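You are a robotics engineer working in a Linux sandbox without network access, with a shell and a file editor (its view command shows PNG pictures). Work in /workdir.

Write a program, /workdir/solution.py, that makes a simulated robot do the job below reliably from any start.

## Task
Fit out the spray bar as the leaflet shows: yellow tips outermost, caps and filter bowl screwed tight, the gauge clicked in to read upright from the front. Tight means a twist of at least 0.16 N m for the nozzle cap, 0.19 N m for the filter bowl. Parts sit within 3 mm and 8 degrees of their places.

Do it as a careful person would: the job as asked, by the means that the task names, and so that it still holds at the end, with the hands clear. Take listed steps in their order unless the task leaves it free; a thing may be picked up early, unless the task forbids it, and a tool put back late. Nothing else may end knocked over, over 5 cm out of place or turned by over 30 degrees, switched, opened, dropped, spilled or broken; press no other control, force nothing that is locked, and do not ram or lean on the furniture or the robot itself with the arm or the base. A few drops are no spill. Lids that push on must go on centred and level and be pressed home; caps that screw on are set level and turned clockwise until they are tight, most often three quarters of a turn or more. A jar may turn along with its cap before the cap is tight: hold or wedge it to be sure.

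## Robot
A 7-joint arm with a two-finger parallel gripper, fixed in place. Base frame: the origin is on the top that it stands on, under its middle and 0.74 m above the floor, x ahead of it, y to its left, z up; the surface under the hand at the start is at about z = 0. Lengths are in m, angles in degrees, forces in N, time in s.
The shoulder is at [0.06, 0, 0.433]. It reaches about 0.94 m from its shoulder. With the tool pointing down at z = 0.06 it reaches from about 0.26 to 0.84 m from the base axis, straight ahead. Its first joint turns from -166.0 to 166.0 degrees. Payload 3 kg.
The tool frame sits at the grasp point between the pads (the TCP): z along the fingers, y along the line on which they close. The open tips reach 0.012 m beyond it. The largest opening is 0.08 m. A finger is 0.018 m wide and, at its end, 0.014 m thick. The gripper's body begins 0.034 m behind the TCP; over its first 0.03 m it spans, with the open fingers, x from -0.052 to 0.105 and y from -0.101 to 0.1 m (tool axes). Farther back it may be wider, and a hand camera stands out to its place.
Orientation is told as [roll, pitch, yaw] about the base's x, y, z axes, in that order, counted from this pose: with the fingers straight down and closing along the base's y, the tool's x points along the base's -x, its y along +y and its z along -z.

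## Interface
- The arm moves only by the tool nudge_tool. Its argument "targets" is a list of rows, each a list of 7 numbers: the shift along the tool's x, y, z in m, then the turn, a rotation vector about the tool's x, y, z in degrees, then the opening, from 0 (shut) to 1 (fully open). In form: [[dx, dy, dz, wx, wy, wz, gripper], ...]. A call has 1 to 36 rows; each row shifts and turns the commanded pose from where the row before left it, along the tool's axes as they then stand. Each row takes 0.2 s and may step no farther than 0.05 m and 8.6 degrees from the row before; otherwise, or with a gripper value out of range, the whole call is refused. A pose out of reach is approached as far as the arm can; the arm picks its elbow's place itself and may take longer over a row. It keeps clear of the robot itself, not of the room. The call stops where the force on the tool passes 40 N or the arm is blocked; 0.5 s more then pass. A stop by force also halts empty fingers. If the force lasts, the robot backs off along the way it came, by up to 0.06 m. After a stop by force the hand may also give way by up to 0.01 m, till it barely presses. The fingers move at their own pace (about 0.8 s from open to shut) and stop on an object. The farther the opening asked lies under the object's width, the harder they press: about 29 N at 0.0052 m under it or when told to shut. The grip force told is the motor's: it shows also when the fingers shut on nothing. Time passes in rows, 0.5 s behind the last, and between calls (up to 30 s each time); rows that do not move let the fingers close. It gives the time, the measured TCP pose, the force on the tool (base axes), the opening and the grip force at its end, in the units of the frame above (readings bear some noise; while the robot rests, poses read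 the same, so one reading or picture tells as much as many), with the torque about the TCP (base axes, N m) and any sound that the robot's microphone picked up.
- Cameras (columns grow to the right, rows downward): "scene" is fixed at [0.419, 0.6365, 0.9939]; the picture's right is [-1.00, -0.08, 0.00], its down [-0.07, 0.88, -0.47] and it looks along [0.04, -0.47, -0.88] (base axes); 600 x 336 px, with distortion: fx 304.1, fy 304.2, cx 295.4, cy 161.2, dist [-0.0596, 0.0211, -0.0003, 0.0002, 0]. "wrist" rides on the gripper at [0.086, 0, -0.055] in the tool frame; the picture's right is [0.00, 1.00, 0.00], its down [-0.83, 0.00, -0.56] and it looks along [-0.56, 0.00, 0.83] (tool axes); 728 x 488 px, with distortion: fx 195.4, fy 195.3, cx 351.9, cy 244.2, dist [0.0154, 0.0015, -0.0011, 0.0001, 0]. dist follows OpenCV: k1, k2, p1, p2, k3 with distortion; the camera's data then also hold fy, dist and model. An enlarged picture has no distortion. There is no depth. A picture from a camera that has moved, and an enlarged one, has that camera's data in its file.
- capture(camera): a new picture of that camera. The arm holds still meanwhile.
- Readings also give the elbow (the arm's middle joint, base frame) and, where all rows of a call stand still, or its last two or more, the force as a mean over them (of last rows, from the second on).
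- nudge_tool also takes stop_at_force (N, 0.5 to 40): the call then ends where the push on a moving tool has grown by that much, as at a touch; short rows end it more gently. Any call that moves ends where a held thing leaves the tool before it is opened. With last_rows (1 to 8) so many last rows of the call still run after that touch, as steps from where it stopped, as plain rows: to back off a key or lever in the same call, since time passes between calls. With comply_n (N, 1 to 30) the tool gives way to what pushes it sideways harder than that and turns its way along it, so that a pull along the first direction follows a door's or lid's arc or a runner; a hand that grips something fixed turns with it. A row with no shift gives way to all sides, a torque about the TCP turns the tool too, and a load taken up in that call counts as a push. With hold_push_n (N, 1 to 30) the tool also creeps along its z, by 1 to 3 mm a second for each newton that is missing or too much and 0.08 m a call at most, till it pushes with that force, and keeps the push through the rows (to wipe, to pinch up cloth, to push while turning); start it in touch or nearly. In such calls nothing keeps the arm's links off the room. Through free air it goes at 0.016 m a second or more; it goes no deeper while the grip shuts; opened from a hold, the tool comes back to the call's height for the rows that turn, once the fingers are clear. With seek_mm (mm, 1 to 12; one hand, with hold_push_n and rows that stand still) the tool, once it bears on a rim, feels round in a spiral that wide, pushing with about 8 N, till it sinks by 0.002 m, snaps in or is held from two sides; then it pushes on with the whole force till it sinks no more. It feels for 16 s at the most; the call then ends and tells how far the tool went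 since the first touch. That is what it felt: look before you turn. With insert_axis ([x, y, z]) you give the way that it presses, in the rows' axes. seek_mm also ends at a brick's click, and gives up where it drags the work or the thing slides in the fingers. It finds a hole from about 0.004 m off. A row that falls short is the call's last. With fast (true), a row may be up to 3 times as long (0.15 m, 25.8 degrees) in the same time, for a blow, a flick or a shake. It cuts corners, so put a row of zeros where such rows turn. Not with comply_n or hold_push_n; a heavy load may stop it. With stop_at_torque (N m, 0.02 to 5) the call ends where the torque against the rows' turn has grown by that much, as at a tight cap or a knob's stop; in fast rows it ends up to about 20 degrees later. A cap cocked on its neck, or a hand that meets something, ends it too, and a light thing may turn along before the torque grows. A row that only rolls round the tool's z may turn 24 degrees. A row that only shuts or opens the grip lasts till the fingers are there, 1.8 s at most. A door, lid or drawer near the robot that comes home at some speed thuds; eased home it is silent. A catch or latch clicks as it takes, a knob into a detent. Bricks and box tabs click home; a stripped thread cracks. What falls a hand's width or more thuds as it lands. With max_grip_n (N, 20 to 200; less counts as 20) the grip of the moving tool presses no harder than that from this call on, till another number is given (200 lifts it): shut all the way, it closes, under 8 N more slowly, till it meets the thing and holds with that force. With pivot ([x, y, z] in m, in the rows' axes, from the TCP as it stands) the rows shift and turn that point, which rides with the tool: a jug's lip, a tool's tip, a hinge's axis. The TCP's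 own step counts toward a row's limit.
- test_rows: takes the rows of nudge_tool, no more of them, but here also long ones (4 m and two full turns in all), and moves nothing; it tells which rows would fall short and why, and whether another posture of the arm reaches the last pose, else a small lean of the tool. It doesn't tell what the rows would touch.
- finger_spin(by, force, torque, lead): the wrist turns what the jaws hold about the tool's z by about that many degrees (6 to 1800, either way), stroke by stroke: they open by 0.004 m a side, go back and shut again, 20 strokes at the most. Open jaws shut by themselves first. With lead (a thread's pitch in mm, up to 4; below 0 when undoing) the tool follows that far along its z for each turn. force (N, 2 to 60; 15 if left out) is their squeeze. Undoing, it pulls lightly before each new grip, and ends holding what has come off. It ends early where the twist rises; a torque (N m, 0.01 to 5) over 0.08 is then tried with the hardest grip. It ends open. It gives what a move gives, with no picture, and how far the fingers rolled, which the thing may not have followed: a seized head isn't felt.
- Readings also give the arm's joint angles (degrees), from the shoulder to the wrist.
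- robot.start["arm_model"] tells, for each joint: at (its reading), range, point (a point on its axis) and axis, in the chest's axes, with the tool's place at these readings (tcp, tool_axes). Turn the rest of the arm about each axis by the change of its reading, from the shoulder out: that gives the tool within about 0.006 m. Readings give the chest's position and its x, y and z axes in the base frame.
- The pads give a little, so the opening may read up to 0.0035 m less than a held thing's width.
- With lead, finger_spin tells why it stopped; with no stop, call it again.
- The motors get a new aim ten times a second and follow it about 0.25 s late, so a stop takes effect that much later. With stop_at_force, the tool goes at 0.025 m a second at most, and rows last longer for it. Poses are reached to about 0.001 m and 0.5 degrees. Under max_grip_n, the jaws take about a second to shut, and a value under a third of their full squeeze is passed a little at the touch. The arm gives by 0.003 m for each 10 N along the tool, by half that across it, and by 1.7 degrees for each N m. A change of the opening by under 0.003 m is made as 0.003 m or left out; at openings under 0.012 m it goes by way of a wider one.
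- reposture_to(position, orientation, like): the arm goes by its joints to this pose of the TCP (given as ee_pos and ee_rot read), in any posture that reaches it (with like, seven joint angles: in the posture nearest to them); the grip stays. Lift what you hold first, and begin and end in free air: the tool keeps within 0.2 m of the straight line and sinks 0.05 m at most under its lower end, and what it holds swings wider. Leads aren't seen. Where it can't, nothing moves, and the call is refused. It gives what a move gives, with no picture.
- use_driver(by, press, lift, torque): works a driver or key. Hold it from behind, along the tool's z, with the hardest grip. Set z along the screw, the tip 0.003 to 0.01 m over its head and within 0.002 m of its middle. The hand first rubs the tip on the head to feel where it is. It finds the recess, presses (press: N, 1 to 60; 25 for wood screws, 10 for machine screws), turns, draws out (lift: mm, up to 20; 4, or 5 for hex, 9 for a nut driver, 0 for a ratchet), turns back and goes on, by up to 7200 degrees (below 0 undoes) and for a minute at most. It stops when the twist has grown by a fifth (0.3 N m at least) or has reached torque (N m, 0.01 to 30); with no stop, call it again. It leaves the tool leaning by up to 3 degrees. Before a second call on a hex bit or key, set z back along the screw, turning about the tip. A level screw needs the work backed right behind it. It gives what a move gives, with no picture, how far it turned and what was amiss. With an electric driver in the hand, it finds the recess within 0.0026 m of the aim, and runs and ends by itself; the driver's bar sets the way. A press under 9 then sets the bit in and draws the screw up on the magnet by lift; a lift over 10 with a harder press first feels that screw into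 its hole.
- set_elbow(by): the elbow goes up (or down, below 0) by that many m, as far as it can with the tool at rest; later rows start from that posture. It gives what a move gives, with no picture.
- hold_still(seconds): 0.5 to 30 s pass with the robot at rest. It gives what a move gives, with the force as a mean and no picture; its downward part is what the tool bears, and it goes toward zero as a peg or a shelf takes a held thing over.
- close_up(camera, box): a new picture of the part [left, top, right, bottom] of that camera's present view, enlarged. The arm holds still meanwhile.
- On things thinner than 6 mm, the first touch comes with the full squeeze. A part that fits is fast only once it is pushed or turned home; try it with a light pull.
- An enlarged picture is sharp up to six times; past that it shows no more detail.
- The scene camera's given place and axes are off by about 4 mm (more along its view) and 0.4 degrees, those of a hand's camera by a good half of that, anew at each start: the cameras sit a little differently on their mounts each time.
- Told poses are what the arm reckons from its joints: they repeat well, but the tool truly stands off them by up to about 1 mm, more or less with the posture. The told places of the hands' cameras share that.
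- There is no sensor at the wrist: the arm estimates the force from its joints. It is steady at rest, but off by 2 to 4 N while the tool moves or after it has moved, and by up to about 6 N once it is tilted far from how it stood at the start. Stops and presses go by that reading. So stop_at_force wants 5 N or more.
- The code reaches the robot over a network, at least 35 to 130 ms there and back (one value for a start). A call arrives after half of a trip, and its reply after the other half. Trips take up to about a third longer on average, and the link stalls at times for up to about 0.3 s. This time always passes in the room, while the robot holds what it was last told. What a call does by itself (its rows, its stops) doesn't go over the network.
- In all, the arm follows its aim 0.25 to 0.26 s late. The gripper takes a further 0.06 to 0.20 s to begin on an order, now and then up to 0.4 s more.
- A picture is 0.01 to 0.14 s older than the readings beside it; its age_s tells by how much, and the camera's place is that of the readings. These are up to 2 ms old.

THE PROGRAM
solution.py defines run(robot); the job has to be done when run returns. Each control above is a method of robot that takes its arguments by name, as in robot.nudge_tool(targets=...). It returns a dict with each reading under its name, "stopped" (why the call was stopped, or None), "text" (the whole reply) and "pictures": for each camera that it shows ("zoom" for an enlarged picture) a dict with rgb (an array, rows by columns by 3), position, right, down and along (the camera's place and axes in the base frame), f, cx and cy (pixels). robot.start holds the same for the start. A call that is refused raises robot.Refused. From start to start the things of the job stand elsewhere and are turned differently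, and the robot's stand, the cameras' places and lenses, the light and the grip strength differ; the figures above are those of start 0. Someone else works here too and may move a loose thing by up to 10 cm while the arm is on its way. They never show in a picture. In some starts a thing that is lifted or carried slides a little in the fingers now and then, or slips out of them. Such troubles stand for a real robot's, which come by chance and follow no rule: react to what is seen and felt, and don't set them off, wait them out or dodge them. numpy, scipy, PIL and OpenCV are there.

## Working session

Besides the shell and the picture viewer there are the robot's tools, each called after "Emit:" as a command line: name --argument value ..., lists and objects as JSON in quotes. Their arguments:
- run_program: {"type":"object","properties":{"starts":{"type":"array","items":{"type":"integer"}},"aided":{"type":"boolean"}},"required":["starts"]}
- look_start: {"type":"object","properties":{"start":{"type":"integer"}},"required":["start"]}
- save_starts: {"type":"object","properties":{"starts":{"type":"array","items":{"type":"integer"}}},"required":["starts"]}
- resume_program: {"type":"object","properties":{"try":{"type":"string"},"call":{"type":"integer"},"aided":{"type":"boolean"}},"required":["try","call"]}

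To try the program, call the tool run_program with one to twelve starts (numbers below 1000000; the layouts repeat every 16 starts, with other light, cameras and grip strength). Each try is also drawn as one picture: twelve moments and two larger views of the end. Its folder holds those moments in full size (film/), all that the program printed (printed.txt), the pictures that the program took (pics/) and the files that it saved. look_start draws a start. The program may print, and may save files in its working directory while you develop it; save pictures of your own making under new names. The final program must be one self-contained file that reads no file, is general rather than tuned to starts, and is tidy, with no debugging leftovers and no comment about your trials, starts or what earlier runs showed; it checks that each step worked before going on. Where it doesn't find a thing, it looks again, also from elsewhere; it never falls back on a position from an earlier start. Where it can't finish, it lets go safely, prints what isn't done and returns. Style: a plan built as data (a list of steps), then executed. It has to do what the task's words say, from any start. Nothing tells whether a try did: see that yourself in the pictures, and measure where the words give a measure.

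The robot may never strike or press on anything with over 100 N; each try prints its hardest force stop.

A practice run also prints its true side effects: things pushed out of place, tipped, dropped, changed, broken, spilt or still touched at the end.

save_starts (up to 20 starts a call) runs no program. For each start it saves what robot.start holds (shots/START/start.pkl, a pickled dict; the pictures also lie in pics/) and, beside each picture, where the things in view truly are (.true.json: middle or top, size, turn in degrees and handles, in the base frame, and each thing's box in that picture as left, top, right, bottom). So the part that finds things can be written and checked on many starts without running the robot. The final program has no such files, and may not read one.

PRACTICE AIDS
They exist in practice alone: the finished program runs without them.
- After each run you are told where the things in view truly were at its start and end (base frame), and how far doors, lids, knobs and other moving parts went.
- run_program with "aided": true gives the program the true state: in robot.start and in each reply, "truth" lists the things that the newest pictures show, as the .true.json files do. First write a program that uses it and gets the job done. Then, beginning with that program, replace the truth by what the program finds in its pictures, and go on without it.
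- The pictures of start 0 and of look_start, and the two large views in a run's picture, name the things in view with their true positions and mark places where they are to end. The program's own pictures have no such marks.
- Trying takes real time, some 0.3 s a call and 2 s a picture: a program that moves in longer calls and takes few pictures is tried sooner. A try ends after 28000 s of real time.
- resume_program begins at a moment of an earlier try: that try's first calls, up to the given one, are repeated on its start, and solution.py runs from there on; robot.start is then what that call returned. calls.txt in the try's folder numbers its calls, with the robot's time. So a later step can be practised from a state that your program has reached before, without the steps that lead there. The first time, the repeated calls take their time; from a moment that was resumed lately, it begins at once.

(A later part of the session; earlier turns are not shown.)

```bash
cd /workdir && cat src/f_work.py
```

```text
# ---------------------------------------------------------------- the work

PLAN = [
    (STRAINER, 'port 1'), (SEAL, 'port 1'), (YELLOW_TIP, 'port 1'), (CAP, 'port 1'),
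    (STRAINER, 'port 2'), (STRAINER, 'port 3'), (STRAINER, 'port 4'),
    (SEAL, 'port 2'), (SEAL, 'port 3'), (SEAL, 'port 4'),
    (BLUE_TIP, 'port 2'), (BLUE_TIP, 'port 3'), (YELLOW_TIP, 'port 4'),
    (CAP, 'port 2'), (CAP, 'port 3'), (CAP, 'port 4'),
    (ELEMENT, 'neck'), (BOWL, 'neck'), (GAUGE, 'coupler'),
]
ARM_GIVE = 0.0003     # m for each N along the tool
FINGER_TIPS = 0.012   # m beyond the TCP
THREAD_LEAD = 3       # mm for each turn
THREAD_LENGTH = 1200  # degrees from set on to tight, about
TRIES = 3             # to put a part on with one grip
NEEDLE_AT_REST = 220  # its bearing in the bar's frame when the dial reads upright from the front


@dataclass
class Load:
    """The part in the hand, with its pose in the tool frame and the opening that frees it."""
    kind: Kind
    held: Pose
    opening: float
    askew: bool = False
    needle: np.ndarray = None
    tries: int = 0

    @property
    def points(self):
        return Thing(self.kind, self.held).solid.skin(0.01)


class Fitter:
    def __init__(self, robot):
        self.arm = Arm(robot)
        self.bench = self.planner = self.load = None
        self.tried = []

    # ---- moving and looking

    def travel(self, goal, posture):
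        """Goes to a pose along a free route, and plans anew when the arm refuses a stretch."""
        refused = []
        while len(refused) < 5:
            route = self.planner.route(posture, self.load.points if self.load else None, refused)
            for frame, via in zip([*self.arm.model.frames(route)[:-1], goal], route):
                if not self.arm.swing(frame, via):
                    refused.append((self.arm.posture, via))
                    break
                self.check_grip()
            else:
                return
        raise Trouble('the arm refuses to go there')

    @contextmanager
    def visit(self, way):
        """Goes to the top of a way, and back there afterwards from wherever on it the hand is."""
        self.travel(way.goal.shifted(way.hover), way.posture)
        try:
            yield
        finally:
            self.withdraw(way)

    def withdraw(self, way):
        """Goes back up a way. A part that holds fast is let go."""
        arm = self.arm
        rise = way.goal.origin[2] + way.lift[2] - arm.aim.origin[2]
        if rise > 0:
            lifted = arm.aim.shifted(UP * rise)
            if self.load and arm.move(lifted, 0.005, stop_at_force=18):
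                self.let_go()
            arm.reach(lifted, 0.008)
        share = (way.goal.origin[2] + way.hover[2] - arm.aim.origin[2]) / (way.hover[2] - way.lift[2])
        if share > 0.05:
            arm.reach(arm.aim.shifted((way.hover - way.lift) * share), 0.02)

    def lookout(self, azimuth, reach, height):
        """A frame of the tool that looks down on the bench, with its posture (None if out of reach)."""
        model = self.arm.model
        frame = Frame(model.shoulder * (1, 1, 0) + level(azimuth) * reach + UP * height, tool_axes(azimuth, -15))
        origins, axes = frame.origin[None], frame.axes[None]
        postures, reached = model.inverse(origins, axes, model.seeds(origins, axes)[:, 0])
        return frame, postures[0] if reached[0] else None

    def survey(self):
        """Calibrates the camera on the fingers, finds the fixed things, then the sockets and the parts."""
        arm = self.arm
        arm.set_opening(0.08)
        views, fingers = [], []
        for azimuths in ((-60, 0, 60), (30, -30, -90, 90)):
            for azimuth in azimuths:
                arm.swing(*self.lookout(azimuth, 0.36, 0.36))
                fingers.append(arm.picture(arm.tool.origin, 0.085))
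                views.append(arm.look())
            try:
                arm.calibrate(fingers, views)
                self.bench = Bench(views)
                break
            except Trouble as trouble:
                last = trouble
        else:
            raise last
        self.planner = Planner(arm, self.bench)
        sightings = []
        for along in sorted((-0.15, 0.17, 0.5), key=lambda u: -bearing(self.bench.bar.outer([u, 0, 0]))):
            self.look_at(self.bench.bar.outer([along, 0, 0]))
            sightings += self.sight_sockets()
        self.bench.align_bar(sightings)

    def sight_sockets(self):
        """The places of the nearby sockets."""
        whole, sightings = View(self.arm.lens, self.arm.tool @ self.arm.mount, self.arm.blockers(self.arm.tool)), []
        for name, (_, _, _, (shape, height)) in SOCKETS.items():
            pose = self.bench.socket(name, height)
            if whole.shows(pose.foot[None], 0.008)[0] and angle_between(whole.camera.origin - pose.foot, UP) < 36:
                view = self.arm.look(pose.foot, 0.05)
                pose, quality = shape.fit(shape.search(pose, view, 0.012)[0], view, (0.003, 0.003, 0.001))
                if quality > 0.7:
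                    sightings.append((name, pose.foot))
        return sightings

    def look_at(self, point, height=0.3):
        """Goes to where the camera overlooks a point and notes the parts that it sees."""
        offset = (point - self.arm.model.shoulder) * (1, 1, 0)
        hand = np.vstack(hand_points(0.08, 0.03))
        for back in (0., 0.08, 0.16, 0.24):
            reach = np.clip(np.linalg.norm(offset) - back, 0.36, 0.66 - back)
            frame, posture = self.lookout(np.clip(bearing(offset), -105, 105), reach, height)
            if posture is not None and clearance(frame.outer(hand), self.bench.obstacles()).min() > 0.025:
                self.travel(frame, posture)
                self.arm.set_opening(0.08)
                self.bench.notice(self.arm.look(), self.arm.look)
                return

    def search(self, kind):
        """Looks all over the bench, from near to far, until a part of that kind turns up; last at those that were doubted."""
        bench, top = self.bench, self.bench.top
        points = top.frame.outer(patch(*(np.linspace(0.13 - half, half - 0.13, int(half / 0.11)) for half in top.high[:2])))
        points += self.planner.chance.normal(0, 0.025, points.shape) * (1, 1, 0)
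        for point in sorted(points, key=lambda point: np.linalg.norm(point - self.arm.tool.origin)):
            if bench.at_hand(kind):
                return
            with suppress(Trouble):
                self.look_at(point, 0.24)
        while bench.doubted and not bench.at_hand(kind):
            self.look_at(bench.doubted.pop().pose.foot, 0.2)
        if not bench.at_hand(kind):
            raise Trouble(f'no {kind.name} was found')

    def look_closely(self, shape, pose, span):
        """An enlarged view of something that should lie within a span of that pose."""
        middle, size = pose.at(shape.height / 2), max(shape.height, 2 * shape.radius)
        view = self.arm.look(middle, size + 0.02 + 2 * span)
        view.blockers += self.bench.screens(view.camera.origin, middle, 0.7 * size + span, pose)
        return view

    def measure(self, shape, pose, span, *doubts):
        return shape.locate(pose, self.look_closely(shape, pose, span), span, *doubts)

    def cost_of(self, way):
        """A way's cost, raised for each time that the like of it was tried in this step."""
        return way.cost + 3 * sum(np.linalg.norm(frame.origin - way.goal.origin) < 0.015
                                  and angle_between(frame.axes[:, 0], way.goal.axes[:, 0]) < 25 for frame in self.tried)

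    # ---- the part in the hand

    def is_holding(self):
        return not self.arm.lost_hold and self.arm.gap > self.load.kind.width - 0.004

    def check_grip(self):
        if self.load and not self.is_holding():
            raise Trouble(f'the {self.load.kind.name} slipped out of the fingers')

    def measure_load(self):
        """Finds out how the part sits in the fingers now."""
        load, shape = self.load, self.load.kind.held
        if load.askew:
            return self.check_grip()
        view = self.arm.look(load.held.outer(self.arm.tool).at(shape.height / 2), max(shape.height, 2 * shape.radius) + 0.035)
        self.check_grip()
        pose = shape.follow(load.held.outer(view.tool), view, load.kind.play)
        if shape.likeness(pose, view) < 0.35:
            load.askew = True
            raise Trouble(f'the {load.kind.name} was not seen in the fingers')
        load.held = between_pads(shape.righted(pose, view).inner(view.tool))
        if load.kind is GAUGE and shape.legibility(pose, view) > (0.4 if load.needle is None else 0.6):
            load.needle = shape.needle(pose, view) @ view.tool.axes

    # ---- taking a part

    def choose(self, kind, socket):
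        """The best part of a kind and the way to take it."""
        seat = self.bench.socket(socket, kind.seat)
        turns = lattice(HEADINGS, [0] if kind.torque else LEANS)
        onward = np.full(len(turns), np.inf)
        for way in self.planner.placings(kind, socket, [grasp_frame(kind, seat, tool_axes(*angles)) for angles in turns]):
            onward[way.index] = way.cost
        things = sorted(self.bench.at_hand(kind), key=lambda thing: np.linalg.norm(thing.pose.foot - seat.foot))
        things = [thing for thing in things if thing.socket] or things
        best = np.inf, None, None
        for thing in things:
            for way in self.planner.grasps(thing):
                lean = upright_lean(thing.pose.inner(way.goal))
                fitting = np.abs(turns[:, 1] - lean) < (2 if kind.torque else 5.5)
                if kind is GAUGE:
                    fitting &= (np.abs((turns[:, 0] - way.heading + 180) % 360 - 180) < 6) & (lean < 5)
                direct = onward[fitting].min(initial=np.inf) + (lean / 30) ** 2
                by_bench = 5 + (max(lean - 22 - kind.slack, -50 - kind.slack - lean, 0) / 6) + (lean / 60) ** 2
                best = min(best, (self.cost_of(way) + min(direct, by_bench), thing, way), key=lambda option: option[0])
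            if best[0] < 1.5:
                break
        if best[1]:
            return best[1:]
        for thing in things:
            ways = self.rescues(thing)
            if ways:
                return thing, min(ways, key=self.cost_of)
        for thing in things:
            for blocker in self.blockers(thing):
                ways = self.planner.grasps(blocker) or self.rescues(blocker)
                if ways:
                    return blocker, min(ways, key=self.cost_of)
        self.bench.loose.remove(things[0])
        self.bench.doubted.append(things[0])
        raise Trouble(f'the hand has no way to the {kind.name}')

    def rescues(self, thing):
        """The ways to a part that the pads cannot take squarely."""
        ways = self.planner.end_grips(thing)
        return [way for way in ways if self.cost_of(way) < 4] or self.planner.pinches(thing) or ways

    def blockers(self, thing):
        """The loose parts nearby without which the hand would have a way to a part."""
        loose = self.bench.loose
        gaps = {other: np.linalg.norm(other.pose.foot - thing.pose.foot) for other in loose if other is not thing}
        for other in sorted((other for other in gaps if gaps[other] < 0.14), key=gaps.get):
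            loose.remove(other)
            freed = self.planner.grasps(thing) or self.rescues(thing)
            loose.append(other)
            if freed:
                yield other

    def take(self, thing, way):
        arm, kind = self.arm, thing.kind
        arm.set_opening(way.opening)
        self.tried.append(way.goal)
        with self.visit(way):
            self.bench.notice(arm.look(), arm.look, thing)
            goal = self.aim_at(thing, way.goal, way.askew, again=False)
            if self.planner.clearances(*(np.array([value]) for value in (goal.origin, goal.axes, way.lift, way.hover)),
                                       arm.opening, self.bench.obstacles(thing.pose, thing.floor))[0] < 0.0003:
                self.tried.pop()
                raise Trouble(f'the way to the {kind.name} is not free')
            arm.reach(goal.shifted(way.hover))
            if arm.move(goal.shifted(way.lift), 0.01, stop_at_force=10) or arm.move(goal, 0.004, stop_at_force=10):
                raise Trouble(f'the hand met something on its way to the {kind.name}')
            if np.linalg.norm(goal.origin - arm.tool.origin) > 0.004:
                raise Trouble(f'the arm fell short of the {kind.name}')
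            goal = self.aim_at(thing, goal, way.askew, again=True)
            if np.linalg.norm(goal.origin - arm.tool.origin) > 0.0012 and not way.askew:
                arm.move(goal, 0.004, stop_at_force=10)
            self.bench.loose.remove(thing)
            self.bench.handled.add(kind)
            self.close_on(thing, way.askew)
            if kind.torque and thing.socket:
                self.unscrew()
        if not self.load:
            self.bench.loose.append(thing)
            raise Trouble(f'the {kind.name} did not come with the hand')
        self.measure_load()

    def aim_at(self, thing, goal, askew, again):
        """Looks at a part, unless it is hidden from here, and corrects the frame to grip it in."""
        kind, shape, before, span = thing.kind, thing.shape, thing.pose, 0.003 if again else 0.008
        view = self.look_closely(shape, before, span)
        if view.shows(thing.solid.skin(0.005)).mean() < 0.4:
            return goal
        pose, likeness = shape.locate(before, view, span, (0, 0, 0) if abs(before.axis[2]) > 0.999 else (2, 2, 4))
        if likeness < (0.25 if again else 0.5):
            self.bench.loose.remove(thing)
            self.bench.refuted.append(before)
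            raise Trouble(f'the {kind.name} is no longer where it was')
        if again and likeness < 0.6:
            return goal
        if askew:
            sight, shift = unit(before.foot - view.camera.origin), pose.at(kind.grip) - before.at(kind.grip)
            shift = (shift - sight * (shift @ sight)) * (1, 1, 0)
            thing.pose = Pose(before.foot + shift, before.axis)
            return goal.shifted(shift)
        thing.pose = shape.righted(pose, view)
        swivel = (bearing(thing.pose.axis) - bearing(goal.axes[:, 1])) % 180 - 90 if before.is_lying else 0
        return grasp_frame(kind, thing.pose, turn(UP * swivel) @ goal.axes, thing.floor)

    def close_on(self, thing, askew):
        arm, kind = self.arm, thing.kind
        held = thing.pose.inner(arm.tool)
        self.load = Load(kind, held if askew else between_pads(held), arm.opening, askew, tries=TRIES if thing.socket else 0)
        arm.set_opening(kind.squeeze)
        arm.lost_hold = False
        if not self.is_holding() or (arm.gap > 2 * kind.shape.radius + 0.002 and not askew):
            self.let_go()
            raise Trouble(f'the fingers missed the {kind.name}')

    # ---- putting it down on the bench
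< truncated lines 308-315 >
...ew), arm.tool.axes]:
            for spot in self.planner.free_spots(kind, arm.tool.origin):
                goals = [self.resting_frame(turn(UP * heading) @ axes, spot) for heading in HEADINGS]
                ways = self.planner.ways(goals, 0.006, 0.072, load.opening, self.bench.obstacles(), load.points)
                if ways and ways[0].cost < 4:
                    return self.lower(min(ways, key=lambda way: way.cost + abs(self.misturn(way.goal.axes)) / 45), spot)
        raise Trouble(f'there is no room to put the {kind.name} down')

    def resting_frame(self, axes, spot):
        """The tool's frame with which the part in it just touches the bench at a spot."""
        shape, pose = self.load.kind.shape, self.load.held.outer(Frame(np.zeros(3), axes))
        lowest_pad = (axes @ PAD_MIDDLE)[2] - pad_reach(axes[2])
        return Frame(spot - np.r_[pose.at(shape.height / 2)[:2], min(shape.lowest_point(pose), lowest_pad - 0.001)], axes)

    def lower(self, way, spot):
        arm, bench, kind = self.arm, self.bench, self.load.kind
        with self.visit(way):
            with suppress(Trouble):
                self.measure_load()
            self.check_grip()
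            goal = self.resting_frame(way.goal.axes, spot)
            if not arm.move(goal.shifted(way.lift), 0.01, stop_at_force=10):
                arm.move(goal.shifted(UP * -0.001), 0.002, stop_at_force=6)
            pose = self.load.held.outer(arm.tool)
            self.let_go()
        rests = kind.resting_poses(pose.at(kind.mark), kind.mark)
        bench.loose.append(Thing(kind, max(rests, key=lambda rest: rest.axis @ pose.axis)))
        bench.notice(arm.look(), arm.look)

    def let_go(self):
        self.arm.set_opening(self.load.opening)
        self.load = None

    # ---- putting it on the bar

    def way_to_socket(self, socket):
        """The way to the socket for the part as it is held, or None."""
        load, kind = self.load, self.load.kind
        cocked = kind.torque and abs(upright_lean(load.held)) > 3
        if load.askew or cocked or load.tries >= TRIES or (kind is GAUGE and load.needle is None):
            return None
        seat = self.bench.socket(socket, kind.seat)
        goals = [self.seating_frame(heading, seat) for heading in (HEADINGS[:1] if kind is GAUGE else HEADINGS)]
        ways = self.planner.placings(kind, socket, goals, load.points, self.peek(goals[0], socket)) \
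            or self.planner.placings(kind, socket, goals, load.points)
        return min(ways, key=self.cost_of, default=None)

    def peek(self, goal, socket):
        """How far the part has to hover beyond its socket for the camera to see what it goes onto."""
        kind, (shape, height) = self.load.kind, self.load.kind.guide
        shown = shape.z[1:][shape.coloured]
        guide = Cylinder(self.bench.socket(socket, height + shown.min()), shape.radius, np.ptp(shown)).skin(1)
        for peek in np.arange(0, 0.05, 0.005):
            hover = goal.shifted(UP * (kind.entry - kind.seat + 0.016) + np.cross(goal.axes[:, 1], UP) * peek)
            rays = np.linspace(self.arm.mount.origin, hover.inner(guide), 40).reshape(-1, 3)
            if Thing(kind, self.load.held).solid.distance(rays).min() > 0:
                break
        return peek

    def seating_frame(self, heading, seat):
        """The tool's frame with which the part in it has the pose of the seat."""
        axes = upright_axes(self.load.held, heading)
        axes = turn(UP * -self.misturn(axes)) @ axes
        return Frame(seat.foot - axes @ self.load.held.foot, axes)

    def misturn(self, axes):
        """With these tool axes: by how much a dial in the hand is turned from reading upright."""
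        if self.load.needle is None:
            return 0.
        return (bearing(axes @ self.load.needle) - bearing(self.bench.bar.axes[:, 0]) - NEEDLE_AT_REST + 180) % 360 - 180

    def find_seat(self, kind, socket):
        """Where the part's foot belongs, by a look at what it goes onto."""
        shape, height = kind.guide
        expected = self.bench.socket(socket, height)
        pose, likeness = self.measure(shape, expected, 0.003, (0, 0, 0), 0.0005)
        if likeness < 0.5 or np.linalg.norm(pose.foot - expected.foot) > 0.004:
            pose = expected
        return Pose(np.r_[pose.foot[:2], kind.seat], UP)

    def put(self, socket, way):
        """Puts the part on and checks it. One that has left the hand over its socket is checked as well."""
        kind = self.load.kind
        seat, fast = self.bench.socket(socket, kind.seat), not kind.torque
        self.load.tries += 1
        self.tried.append(way.goal)
        self.arm.heard = ''
        try:
            with self.visit(way):
                self.measure_load()
                seat = self.find_seat(kind, socket)
                self.insert(way, seat)
                fast = fast or self.screw()
                self.let_go()
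        except Trouble:
            if (self.load and self.is_holding()) or np.linalg.norm(self.arm.tool.origin - way.goal.origin - way.hover) > 0.02:
                raise
            self.load = None
        self.check_seat(Thing(kind, seat, socket), fast)

    def insert(self, way, seat):
        """Brings the part down onto its seat. If it stops on a rim, the arm feels round for the way in."""
        arm, kind = self.arm, self.load.kind
        goal = self.seating_frame(way.heading, seat)
        if angle_between(goal.axes[:, 2], way.goal.axes[:, 2]) > (3 if kind.torque else 6):
            raise Trouble(f'the {kind.name} has turned in the fingers')
        arm.reach(goal.shifted(way.lift), 0.008)
        self.check_grip()
        arm.move(goal.shifted(UP * (kind.catch - kind.seat)), 0.003, stop_at_force=kind.push)
        if self.push_down(goal, kind.push) > kind.catch - kind.seat:
            arm.call('nudge_tool', targets=[[0.] * 6 + [arm.opening / 0.08]] * 3, hold_push_n=8, seek_mm=4,
                     insert_axis=(-UP @ arm.tool.axes).tolist())
            self.check_grip()
            if self.push_down(goal, kind.push) > kind.catch - kind.seat:
                raise Trouble(f'the {kind.name} does not go into place')

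    def push_down(self, goal, force):
        """Goes down to a frame, or until something has borne the force twice at one height. Gives the height left."""
        arm = self.arm
        for _ in range(4):
            before = arm.tool.origin[2]
            deepest = Frame(np.r_[arm.aim.origin[:2], goal.origin[2] - 0.001 - ARM_GIVE * force], goal.axes)
            if not arm.move(deepest, 0.0012, stop_at_force=force) or before - arm.tool.origin[2] < 0.0005:
                break
        return arm.tool.origin[2] - goal.origin[2]

    def screw(self):
        """Turns a part until the twist is reached and it turns no farther. Tells whether it has run down its thread."""
        arm, turned = self.arm, 0
        while turned < 3 * THREAD_LENGTH:
            stopped = arm.call('finger_spin', by=1440, force=15 if turned < THREAD_LENGTH - 300 else 30,
                               torque=self.load.kind.torque, lead=THREAD_LEAD)
            rolled = abs(arm.reply['fingers rolled'])
            turned += rolled
            if 'twist' in str(stopped) and (rolled < 10 or turned > THREAD_LENGTH + 200):
                return turned > THREAD_LENGTH / 2
            if rolled < 10:
                break
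        return False

    def unscrew(self):
        for _ in range(3):
            self.arm.call('finger_spin', by=-1800, force=30, torque=2 * self.load.kind.torque, lead=-THREAD_LEAD)
            if self.arm.gap < self.load.kind.width + 0.002:
                break
        self.arm.set_opening(self.load.kind.squeeze)

    # ---- checking it

    def check_seat(self, thing, fast):
        """Looks at a part that was put on, if in doubt again from above. One that isn't in its place is pressed home,
        or else counts as loose."""
        kind = thing.kind
        placed, seen = self.judge(thing)
        for other in [] if placed else self.ways_onto(thing):
            with self.visit(other):
                placed, seen = self.judge(thing)
        if kind is SEAL and not placed:
            placed = self.lift_off(thing)
        elif not kind.torque and (not placed or (kind is GAUGE and 'snap' not in self.arm.heard)):
            placed = self.press_home(thing)
        if not (placed and fast):
            self.bench.loose += [seen] if seen and kind is not SEAL else []
            raise Trouble(f'the {kind.name} is not in its place')
        self.bench.fitted.append(replace(thing, pose=self.bench.socket(thing.socket, kind.seat)))

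    def judge(self, thing):
        """Whether a part on the bar shows where it belongs, and the part as it was seen, if at all."""
        pose, likeness = self.measure(thing.shape, thing.pose, 0.003, (3, 3, 0))
        off = pose.foot - thing.pose.foot
        placed = likeness > (0.45 if thing.kind.torque else 0.8) and angle_between(pose.axis, UP) < 8 \
            and np.hypot(*off[:2]) < 0.005 and abs(off[2]) < 0.0045
        return placed, replace(thing, pose=pose) if likeness > 0.45 else None

    def ways_onto(self, thing):
        """The best way, if there is any, to set the fingertips on top of a part on the bar."""
        goals = [Frame(thing.pose.at(thing.kind.shape.height + FINGER_TIPS), tool_axes(heading)) for heading in HEADINGS]
        return self.planner.ways(goals, 0.016, 0.03, opening_for(thing.kind), self.bench.obstacles(thing.pose))[:1]

    def press_home(self, thing):
        """Presses a part down with the fingertips. Tells whether they end where its top belongs."""
        for way in self.ways_onto(thing):
            with self.visit(way):
                self.arm.set_opening(thing.kind.stride)
                return abs(self.push_down(way.goal.shifted(UP * -0.002), thing.kind.push + 5) - 0.002) < 0.0025
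        return False

    def lift_off(self, seal):
        """Takes a seal that hangs askew on the strainer's knob to the bench; pressing would only jam it.
        Tells whether it has dropped into its place instead."""
        hanging, strainer = Thing(SEAL, Pose(seal.pose.at(0.006), UP)), self.bench.socket(seal.socket, STRAINER.seat)
        goals = [grasp_frame(SEAL, hanging.pose, tool_axes(*angles)) for angles in lattice(HEADINGS, LEANS)]
        ways = self.planner.placings(SEAL, seal.socket, goals)
        for _ in range(4 * bool(ways)):
            way = min(ways, key=self.cost_of)
            self.tried.append(way.goal)
            with self.visit(way):
                if self.judge(seal)[0]:
                    return True
                if self.measure(BARE_STRAINER, strainer, 0.003)[1] > 0.9:
                    break
                self.arm.set_opening(opening_for(SEAL, askew=True))
                self.arm.move(way.goal, 0.003, stop_at_force=7)
                self.close_on(hanging, askew=True)
            if self.load:
                self.set_down()
        return False

    def inspect(self, kind, socket):
        """Looks whether a lost part has landed on its socket, or else whether the parts that were put on there are gone."""
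        bench = self.bench
        if any(thing.socket == socket for thing in bench.loose):
            return
        for way in self.ways_onto(Thing(kind, bench.socket(socket, kind.catch))):
            with self.visit(way):
                for height in np.arange(kind.seat, kind.entry, 0.012) if bench.missing(kind) else []:
                    pose, likeness = self.measure(kind.fitted, bench.socket(socket, height), 0.003, (3, 3, 0), 0.004)
                    if likeness > (0.6 if kind.torque else 0.8):
                        (bench.fitted if kind is SEAL else bench.loose).append(Thing(kind, pose, socket))
                        return
                for thing in [thing for thing in reversed(bench.fitted) if thing.socket == socket]:
                    guide, height = thing.kind.guide
                    if self.judge(thing)[1] or self.measure(guide, bench.socket(socket, height), 0.003)[1] < 0.6:
                        return
                    bench.fitted.remove(thing)

    # ---- one step of the plan

    def pending(self):
        done = [(thing.kind, thing.socket) for thing in self.bench.fitted] if self.bench else []
        return [step for step in PLAN if step not in done]

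    def fit(self, kind, socket):
        """Takes a part and puts it on, by way of the bench if it needs another grip, for as long as there is hope.
        Leaves off if an earlier step has come undone. When a trouble comes back, the part may be leaning somewhere."""
        self.tried, troubles = [], Counter()
        self.bench.elusive, self.bench.refuted = None, []
        for _ in range(20):
            try:
                if not self.load:
                    if troubles:
                        self.inspect(kind, socket)
                    if self.pending()[0] != (kind, socket):
                        return
                    self.search(kind)
                    self.take(*self.choose(kind, socket))
                way = self.load.kind is kind and self.way_to_socket(socket)
                if way:
                    return self.put(socket, way)
                self.set_down()
            except Trouble as trouble:
                troubles[str(trouble)] += 1
                if troubles[str(trouble)] > 7:
                    raise
                if troubles[str(trouble)] > 1:
                    self.bench.elusive = kind
                self.recover()
        raise Trouble(max(troubles, key=troubles.get, default=f'the {kind.name} could not be gripped the right way'))

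    def recover(self):
        """Lets things come to rest and, with an empty hand, looks at what lies under it."""
        self.arm.call('hold_still', seconds=2.)
        if self.load and not self.is_holding():
            self.load = None
        if not self.load:
            with suppress(Trouble):
                self.look_at(self.arm.tool.origin, 0.22)

    def retire(self):
        """Puts down whatever the hand still holds and takes the hand up, clear of the bench."""
        for _ in range(3):
            with suppress(Trouble):
                if self.load and self.is_holding():
                    self.set_down()
                self.load = None
                if self.planner:
                    self.travel(*self.lookout(bearing(self.arm.tool.origin), 0.36, 0.36))
                return


def run(robot):
    fitter, reason = Fitter(robot), 'parts keep coming off'
    try:
        fitter.survey()
        for _ in range(2 * len(PLAN)):
            if fitter.pending():
                fitter.fit(*fitter.pending()[0])
    except (Trouble, robot.Refused) as trouble:
        reason = trouble
    fitter.retire()
    if fitter.pending():
        left = ', '.join(f'{kind.name} on {socket}' for kind, socket in fitter.pending())
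        print(f'Stopped because {reason}. Not done: {left}.')
```

```bash
cd /workdir && ls; wc -l src/*.py; cat src/a_geometry.py
```

```text
__pycache__
build.sh
cal0.npy
cal_0.npy
cal_16.npy
cal_32.npy
cal_48.npy
capdir.py
caprows.pkl
dev_common.py
dev_wrap.py
e1.py
e2.py
e3.py
e4.py
ed.py
ex1.py
ex2.py
ex3.py
ex4.py
ex5.py
ex6.py
ex7.py
ex8.py
exbase.py
exlib.py
fitshape.py
fs2.py
lg.sh
lib.py
m1.py
m2.py
m3.py
m4.py
m5.py
m6.py
meas.py
mk.sh
mkres.py
off.py
onsock.py
pics
rec.py
recv.py
rg.sh
runs
seq.py
sh.sh
sheet.py
shots
solution.py
src
src_bak1
src_bak10
src_bak11
src_bak2
src_bak3
src_bak4
src_bak5
src_bak6
src_bak7
src_bak8
src_bak9
st.py
start0
t1.py
t10.py
t11.py
t12.py
t13.py
t14.py
t15.py
t16.py
t17.py
t18.py
t19.py
t2.py
t20.py
t21.py
t22.py
t23.py
t24.py
t25.py
t26.py
t27.py
t28.py
t29.py
t3.py
t30.py
t31.py
t32.py
t33.py
t34.py
t35.py
t36.py
t37.py
t38.py
t39.py
t4.py
t40.py
t41.py
t42.py
t43.py
t44.py
t45.py
t46.py
t47.py
t48.py
t49.py
t5.py
t50.py
t51.py
t52.py
t53.py
t54.py
t55.py
t6.py
t7.py
t8.py
t9.py
tools.py
tr.sh
v
vw.py
x_drop.py
x_end.py
x_four.py
x_gauge.py
x_last.py
x_leaf.py
x_probe.py
x_res.py
x_rest.py
x_seal.py
x_seek.py
x_survey.py
x_tip.py
   190 src/a_geometry.py
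   418 src/b_vision.py
   403 src/c_bench.py
   178 src/d_arm.py
   306 src/e_plan.py
   607 src/f_work.py
  2102 total
"""Fits out the pretreat spray bar: finds the parts with the wrist camera and puts them on in the leaflet's order."""
from collections import Counter
from contextlib import contextmanager, suppress
from dataclasses import dataclass, replace

import cv2
import numpy as np
from scipy import ndimage
from scipy.sparse.csgraph import dijkstra
from scipy.spatial.transform import Rotation

MM = 1e-3
UP = np.array([0., 0., 1.])
TOOL_DOWN = np.diag([-1., 1., -1.])


class Trouble(Exception):
    """Something did not go as it should."""


# ---------------------------------------------------------------- geometry

def unit(vector):
    return vector / np.maximum(np.linalg.norm(vector, axis=-1, keepdims=True), 1e-12)


def turn(rotation_vector):
    """The matrix of a rotation vector given in degrees."""
    return Rotation.from_rotvec(rotation_vector, degrees=True).as_matrix()


def angle_between(a, b):
    return np.degrees(np.arccos(np.clip(unit(a) @ unit(b), -1, 1)))


def bearing(vector):
    return np.degrees(np.arctan2(vector[..., 1], vector[..., 0]))


def level(heading):
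    """The level unit vector of a heading."""
    return np.array([np.cos(np.radians(heading)), np.sin(np.radians(heading)), 0.])


def tool_axes(heading, lean=0.):
    """Tool axes with the camera facing the heading and the fingers leaning that way from straight down."""
    return turn(UP * heading) @ turn([0, -lean, 0]) @ TOOL_DOWN


def lattice(*ranges):
    """All combinations of the ranges, one to a row."""
    return np.stack(np.meshgrid(*ranges, indexing='ij'), -1).reshape(-1, len(ranges))


@dataclass
class Frame:
    """An origin and three axes (columns)."""
    origin: np.ndarray
    axes: np.ndarray

    @staticmethod
    def on_bench(x, y, heading):
        return Frame(np.array([x, y, 0.]), turn(UP * heading))

    def outer(self, points):
        return np.asarray(points) @ self.axes.T + self.origin

    def inner(self, points):
        return (np.asarray(points) - self.origin) @ self.axes

    def __matmul__(self, other):
        return Frame(self.outer(other.origin), self.axes @ other.axes)

    def inverse(self):
        return Frame(-self.origin @ self.axes, self.axes.T)

    def shifted(self, by):
        return Frame(self.origin + by, self.axes)


BASE = Frame(np.zeros(3), np.eye(3))


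@dataclass
class Pose:
    """Where a round part is: the middle of its foot, and its axis from the foot to the head."""
    foot: np.ndarray
    axis: np.ndarray

    def at(self, height):
        return self.foot + self.axis * height

    def outer(self, frame):
        return Pose(frame.outer(self.foot), frame.axes @ self.axis)

    def inner(self, frame):
        return Pose(frame.inner(self.foot), self.axis @ frame.axes)

    @property
    def is_lying(self):
        return abs(self.axis[2]) < 0.9


class Box:
    def __init__(self, frame, low, high):
        self.frame, self.low, self.high = frame, np.minimum(low, high), np.maximum(low, high)

    def distance(self, points):
        beyond = np.abs(self.frame.inner(points) - (self.low + self.high) / 2) - (self.high - self.low) / 2
        return np.linalg.norm(np.maximum(beyond, 0), axis=-1) + np.minimum(beyond.max(-1), 0)

    def hides(self, eye, points, margin=0.):
        """Which of the points lie behind the box, seen from the eye."""
        start = self.frame.inner(eye)
        way = self.frame.inner(points) - start + 1e-12
        a, b = (self.low - margin - start) / way, (self.high + margin - start) / way
        near, far = np.minimum(a, b).max(-1), np.maximum(a, b).min(-1)
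        return (near < far) & (near < 1) & (far > 0)

    def grown(self, by):
        return Box(self.frame, self.low - by, self.high + by)

    def skin(self, pitch):
        """Points all over the surface."""
        points = lattice(*(np.linspace(a, b, int(np.ceil((b - a) / pitch)) + 1) for a, b in zip(self.low, self.high)))
        return self.frame.outer(points[(np.isclose(points, self.low) | np.isclose(points, self.high)).any(1)])


class Cylinder:
    def __init__(self, pose, radius, height):
        self.pose, self.radius, self.height = pose, radius, height

    def distance(self, points):
        offset = points - self.pose.at(self.height / 2)
        along = offset @ self.pose.axis
        out = np.sqrt(np.maximum((offset * offset).sum(-1) - along ** 2, 0)) - self.radius
        over = np.abs(along) - self.height / 2
        return np.hypot(np.maximum(out, 0), np.maximum(over, 0)) + np.minimum(np.maximum(out, over), 0)

    def hides(self, eye, points, margin=0.):
        return self.distance(np.linspace(eye, points, 60)).min(0) < margin

    def grown(self, by):
        return Cylinder(Pose(self.pose.at(-by), self.pose.axis), self.radius + by, self.height + 2 * by)

    def skin(self, pitch):
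        """Points all over the mantle."""
        across = unit(np.cross(self.pose.axis, [0.48, 0.64, 0.6]))
        angle, height = lattice(np.linspace(0, 2 * np.pi, 16, endpoint=False),
                                np.linspace(0, self.height, int(self.height / pitch) + 2)).T[..., None]
        return self.pose.at(height) + self.radius * (across * np.cos(angle) + np.cross(self.pose.axis, across) * np.sin(angle))


def clearance(points, obstacles):
    """The distance from each point to the nearest obstacle."""
    nearest = np.ones(points.shape[:-1])
    for obstacle in obstacles:
        nearest = np.minimum(nearest, obstacle.distance(points))
    return nearest


# ---------------------------------------------------------------- the robot's own shape

PAD_MIDDLE, PAD_HALF = np.array([0., 0., 0.0034]), np.array([0.009, 0.04, 0.0086])
STAND = Box(BASE, (-0.22, -0.132, 0.062), (0.145, 0.222, 0.102))
ROBOT_BODY = [
    STAND,
    Box(BASE, (-0.10, -0.10, 0.10), (0.07, 0.10, 0.25)),
    Cylinder(Pose(np.array([0.06, 0., 0.10]), UP), 0.074, 0.40),
    Cylinder(Pose(np.array([0.06, 0., 0.10]), UP), 0.094, 0.13),  # the berth that the arm gives its own base
    Cylinder(Pose(np.array([-0.17, 0.17, 0.10]), UP), 0.05, 1.2),
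]
HAND_BODY = [
    Box(BASE, (-0.021, -0.101, -0.055), (0.021, 0.101, -0.034)),
    Box(BASE, (-0.027, -0.103, -0.075), (0.027, 0.103, -0.055)),
    Box(BASE, (-0.032, -0.104, -0.106), (0.032, 0.104, -0.075)),
    Box(BASE, (-0.052, -0.016, -0.086), (-0.025, 0.016, -0.045)),
    Box(BASE, (0.03, -0.006, -0.098), (0.08, 0.006, -0.066)),
    Box(Frame(np.array([0.086, 0., -0.055]), turn([0, -34, 0])), (-0.015, -0.015, -0.028), (0.015, 0.015, 0.)),
]


def finger_boxes(gap):
    """The two fingers in the tool frame: pad, shank and root."""
    return [Box(BASE, (-half, side * (gap / 2 + inside), top), (half, side * (gap / 2 + outside), bottom))
            for side in (-1, 1)
            for half, inside, outside, top, bottom in ((0.009, 0., 0.0145, -0.006, 0.012),
                                                       (0.010, 0.009, 0.022, -0.018, -0.006),
                                                       (0.011, 0.013, 0.027, -0.034, -0.018))]
```

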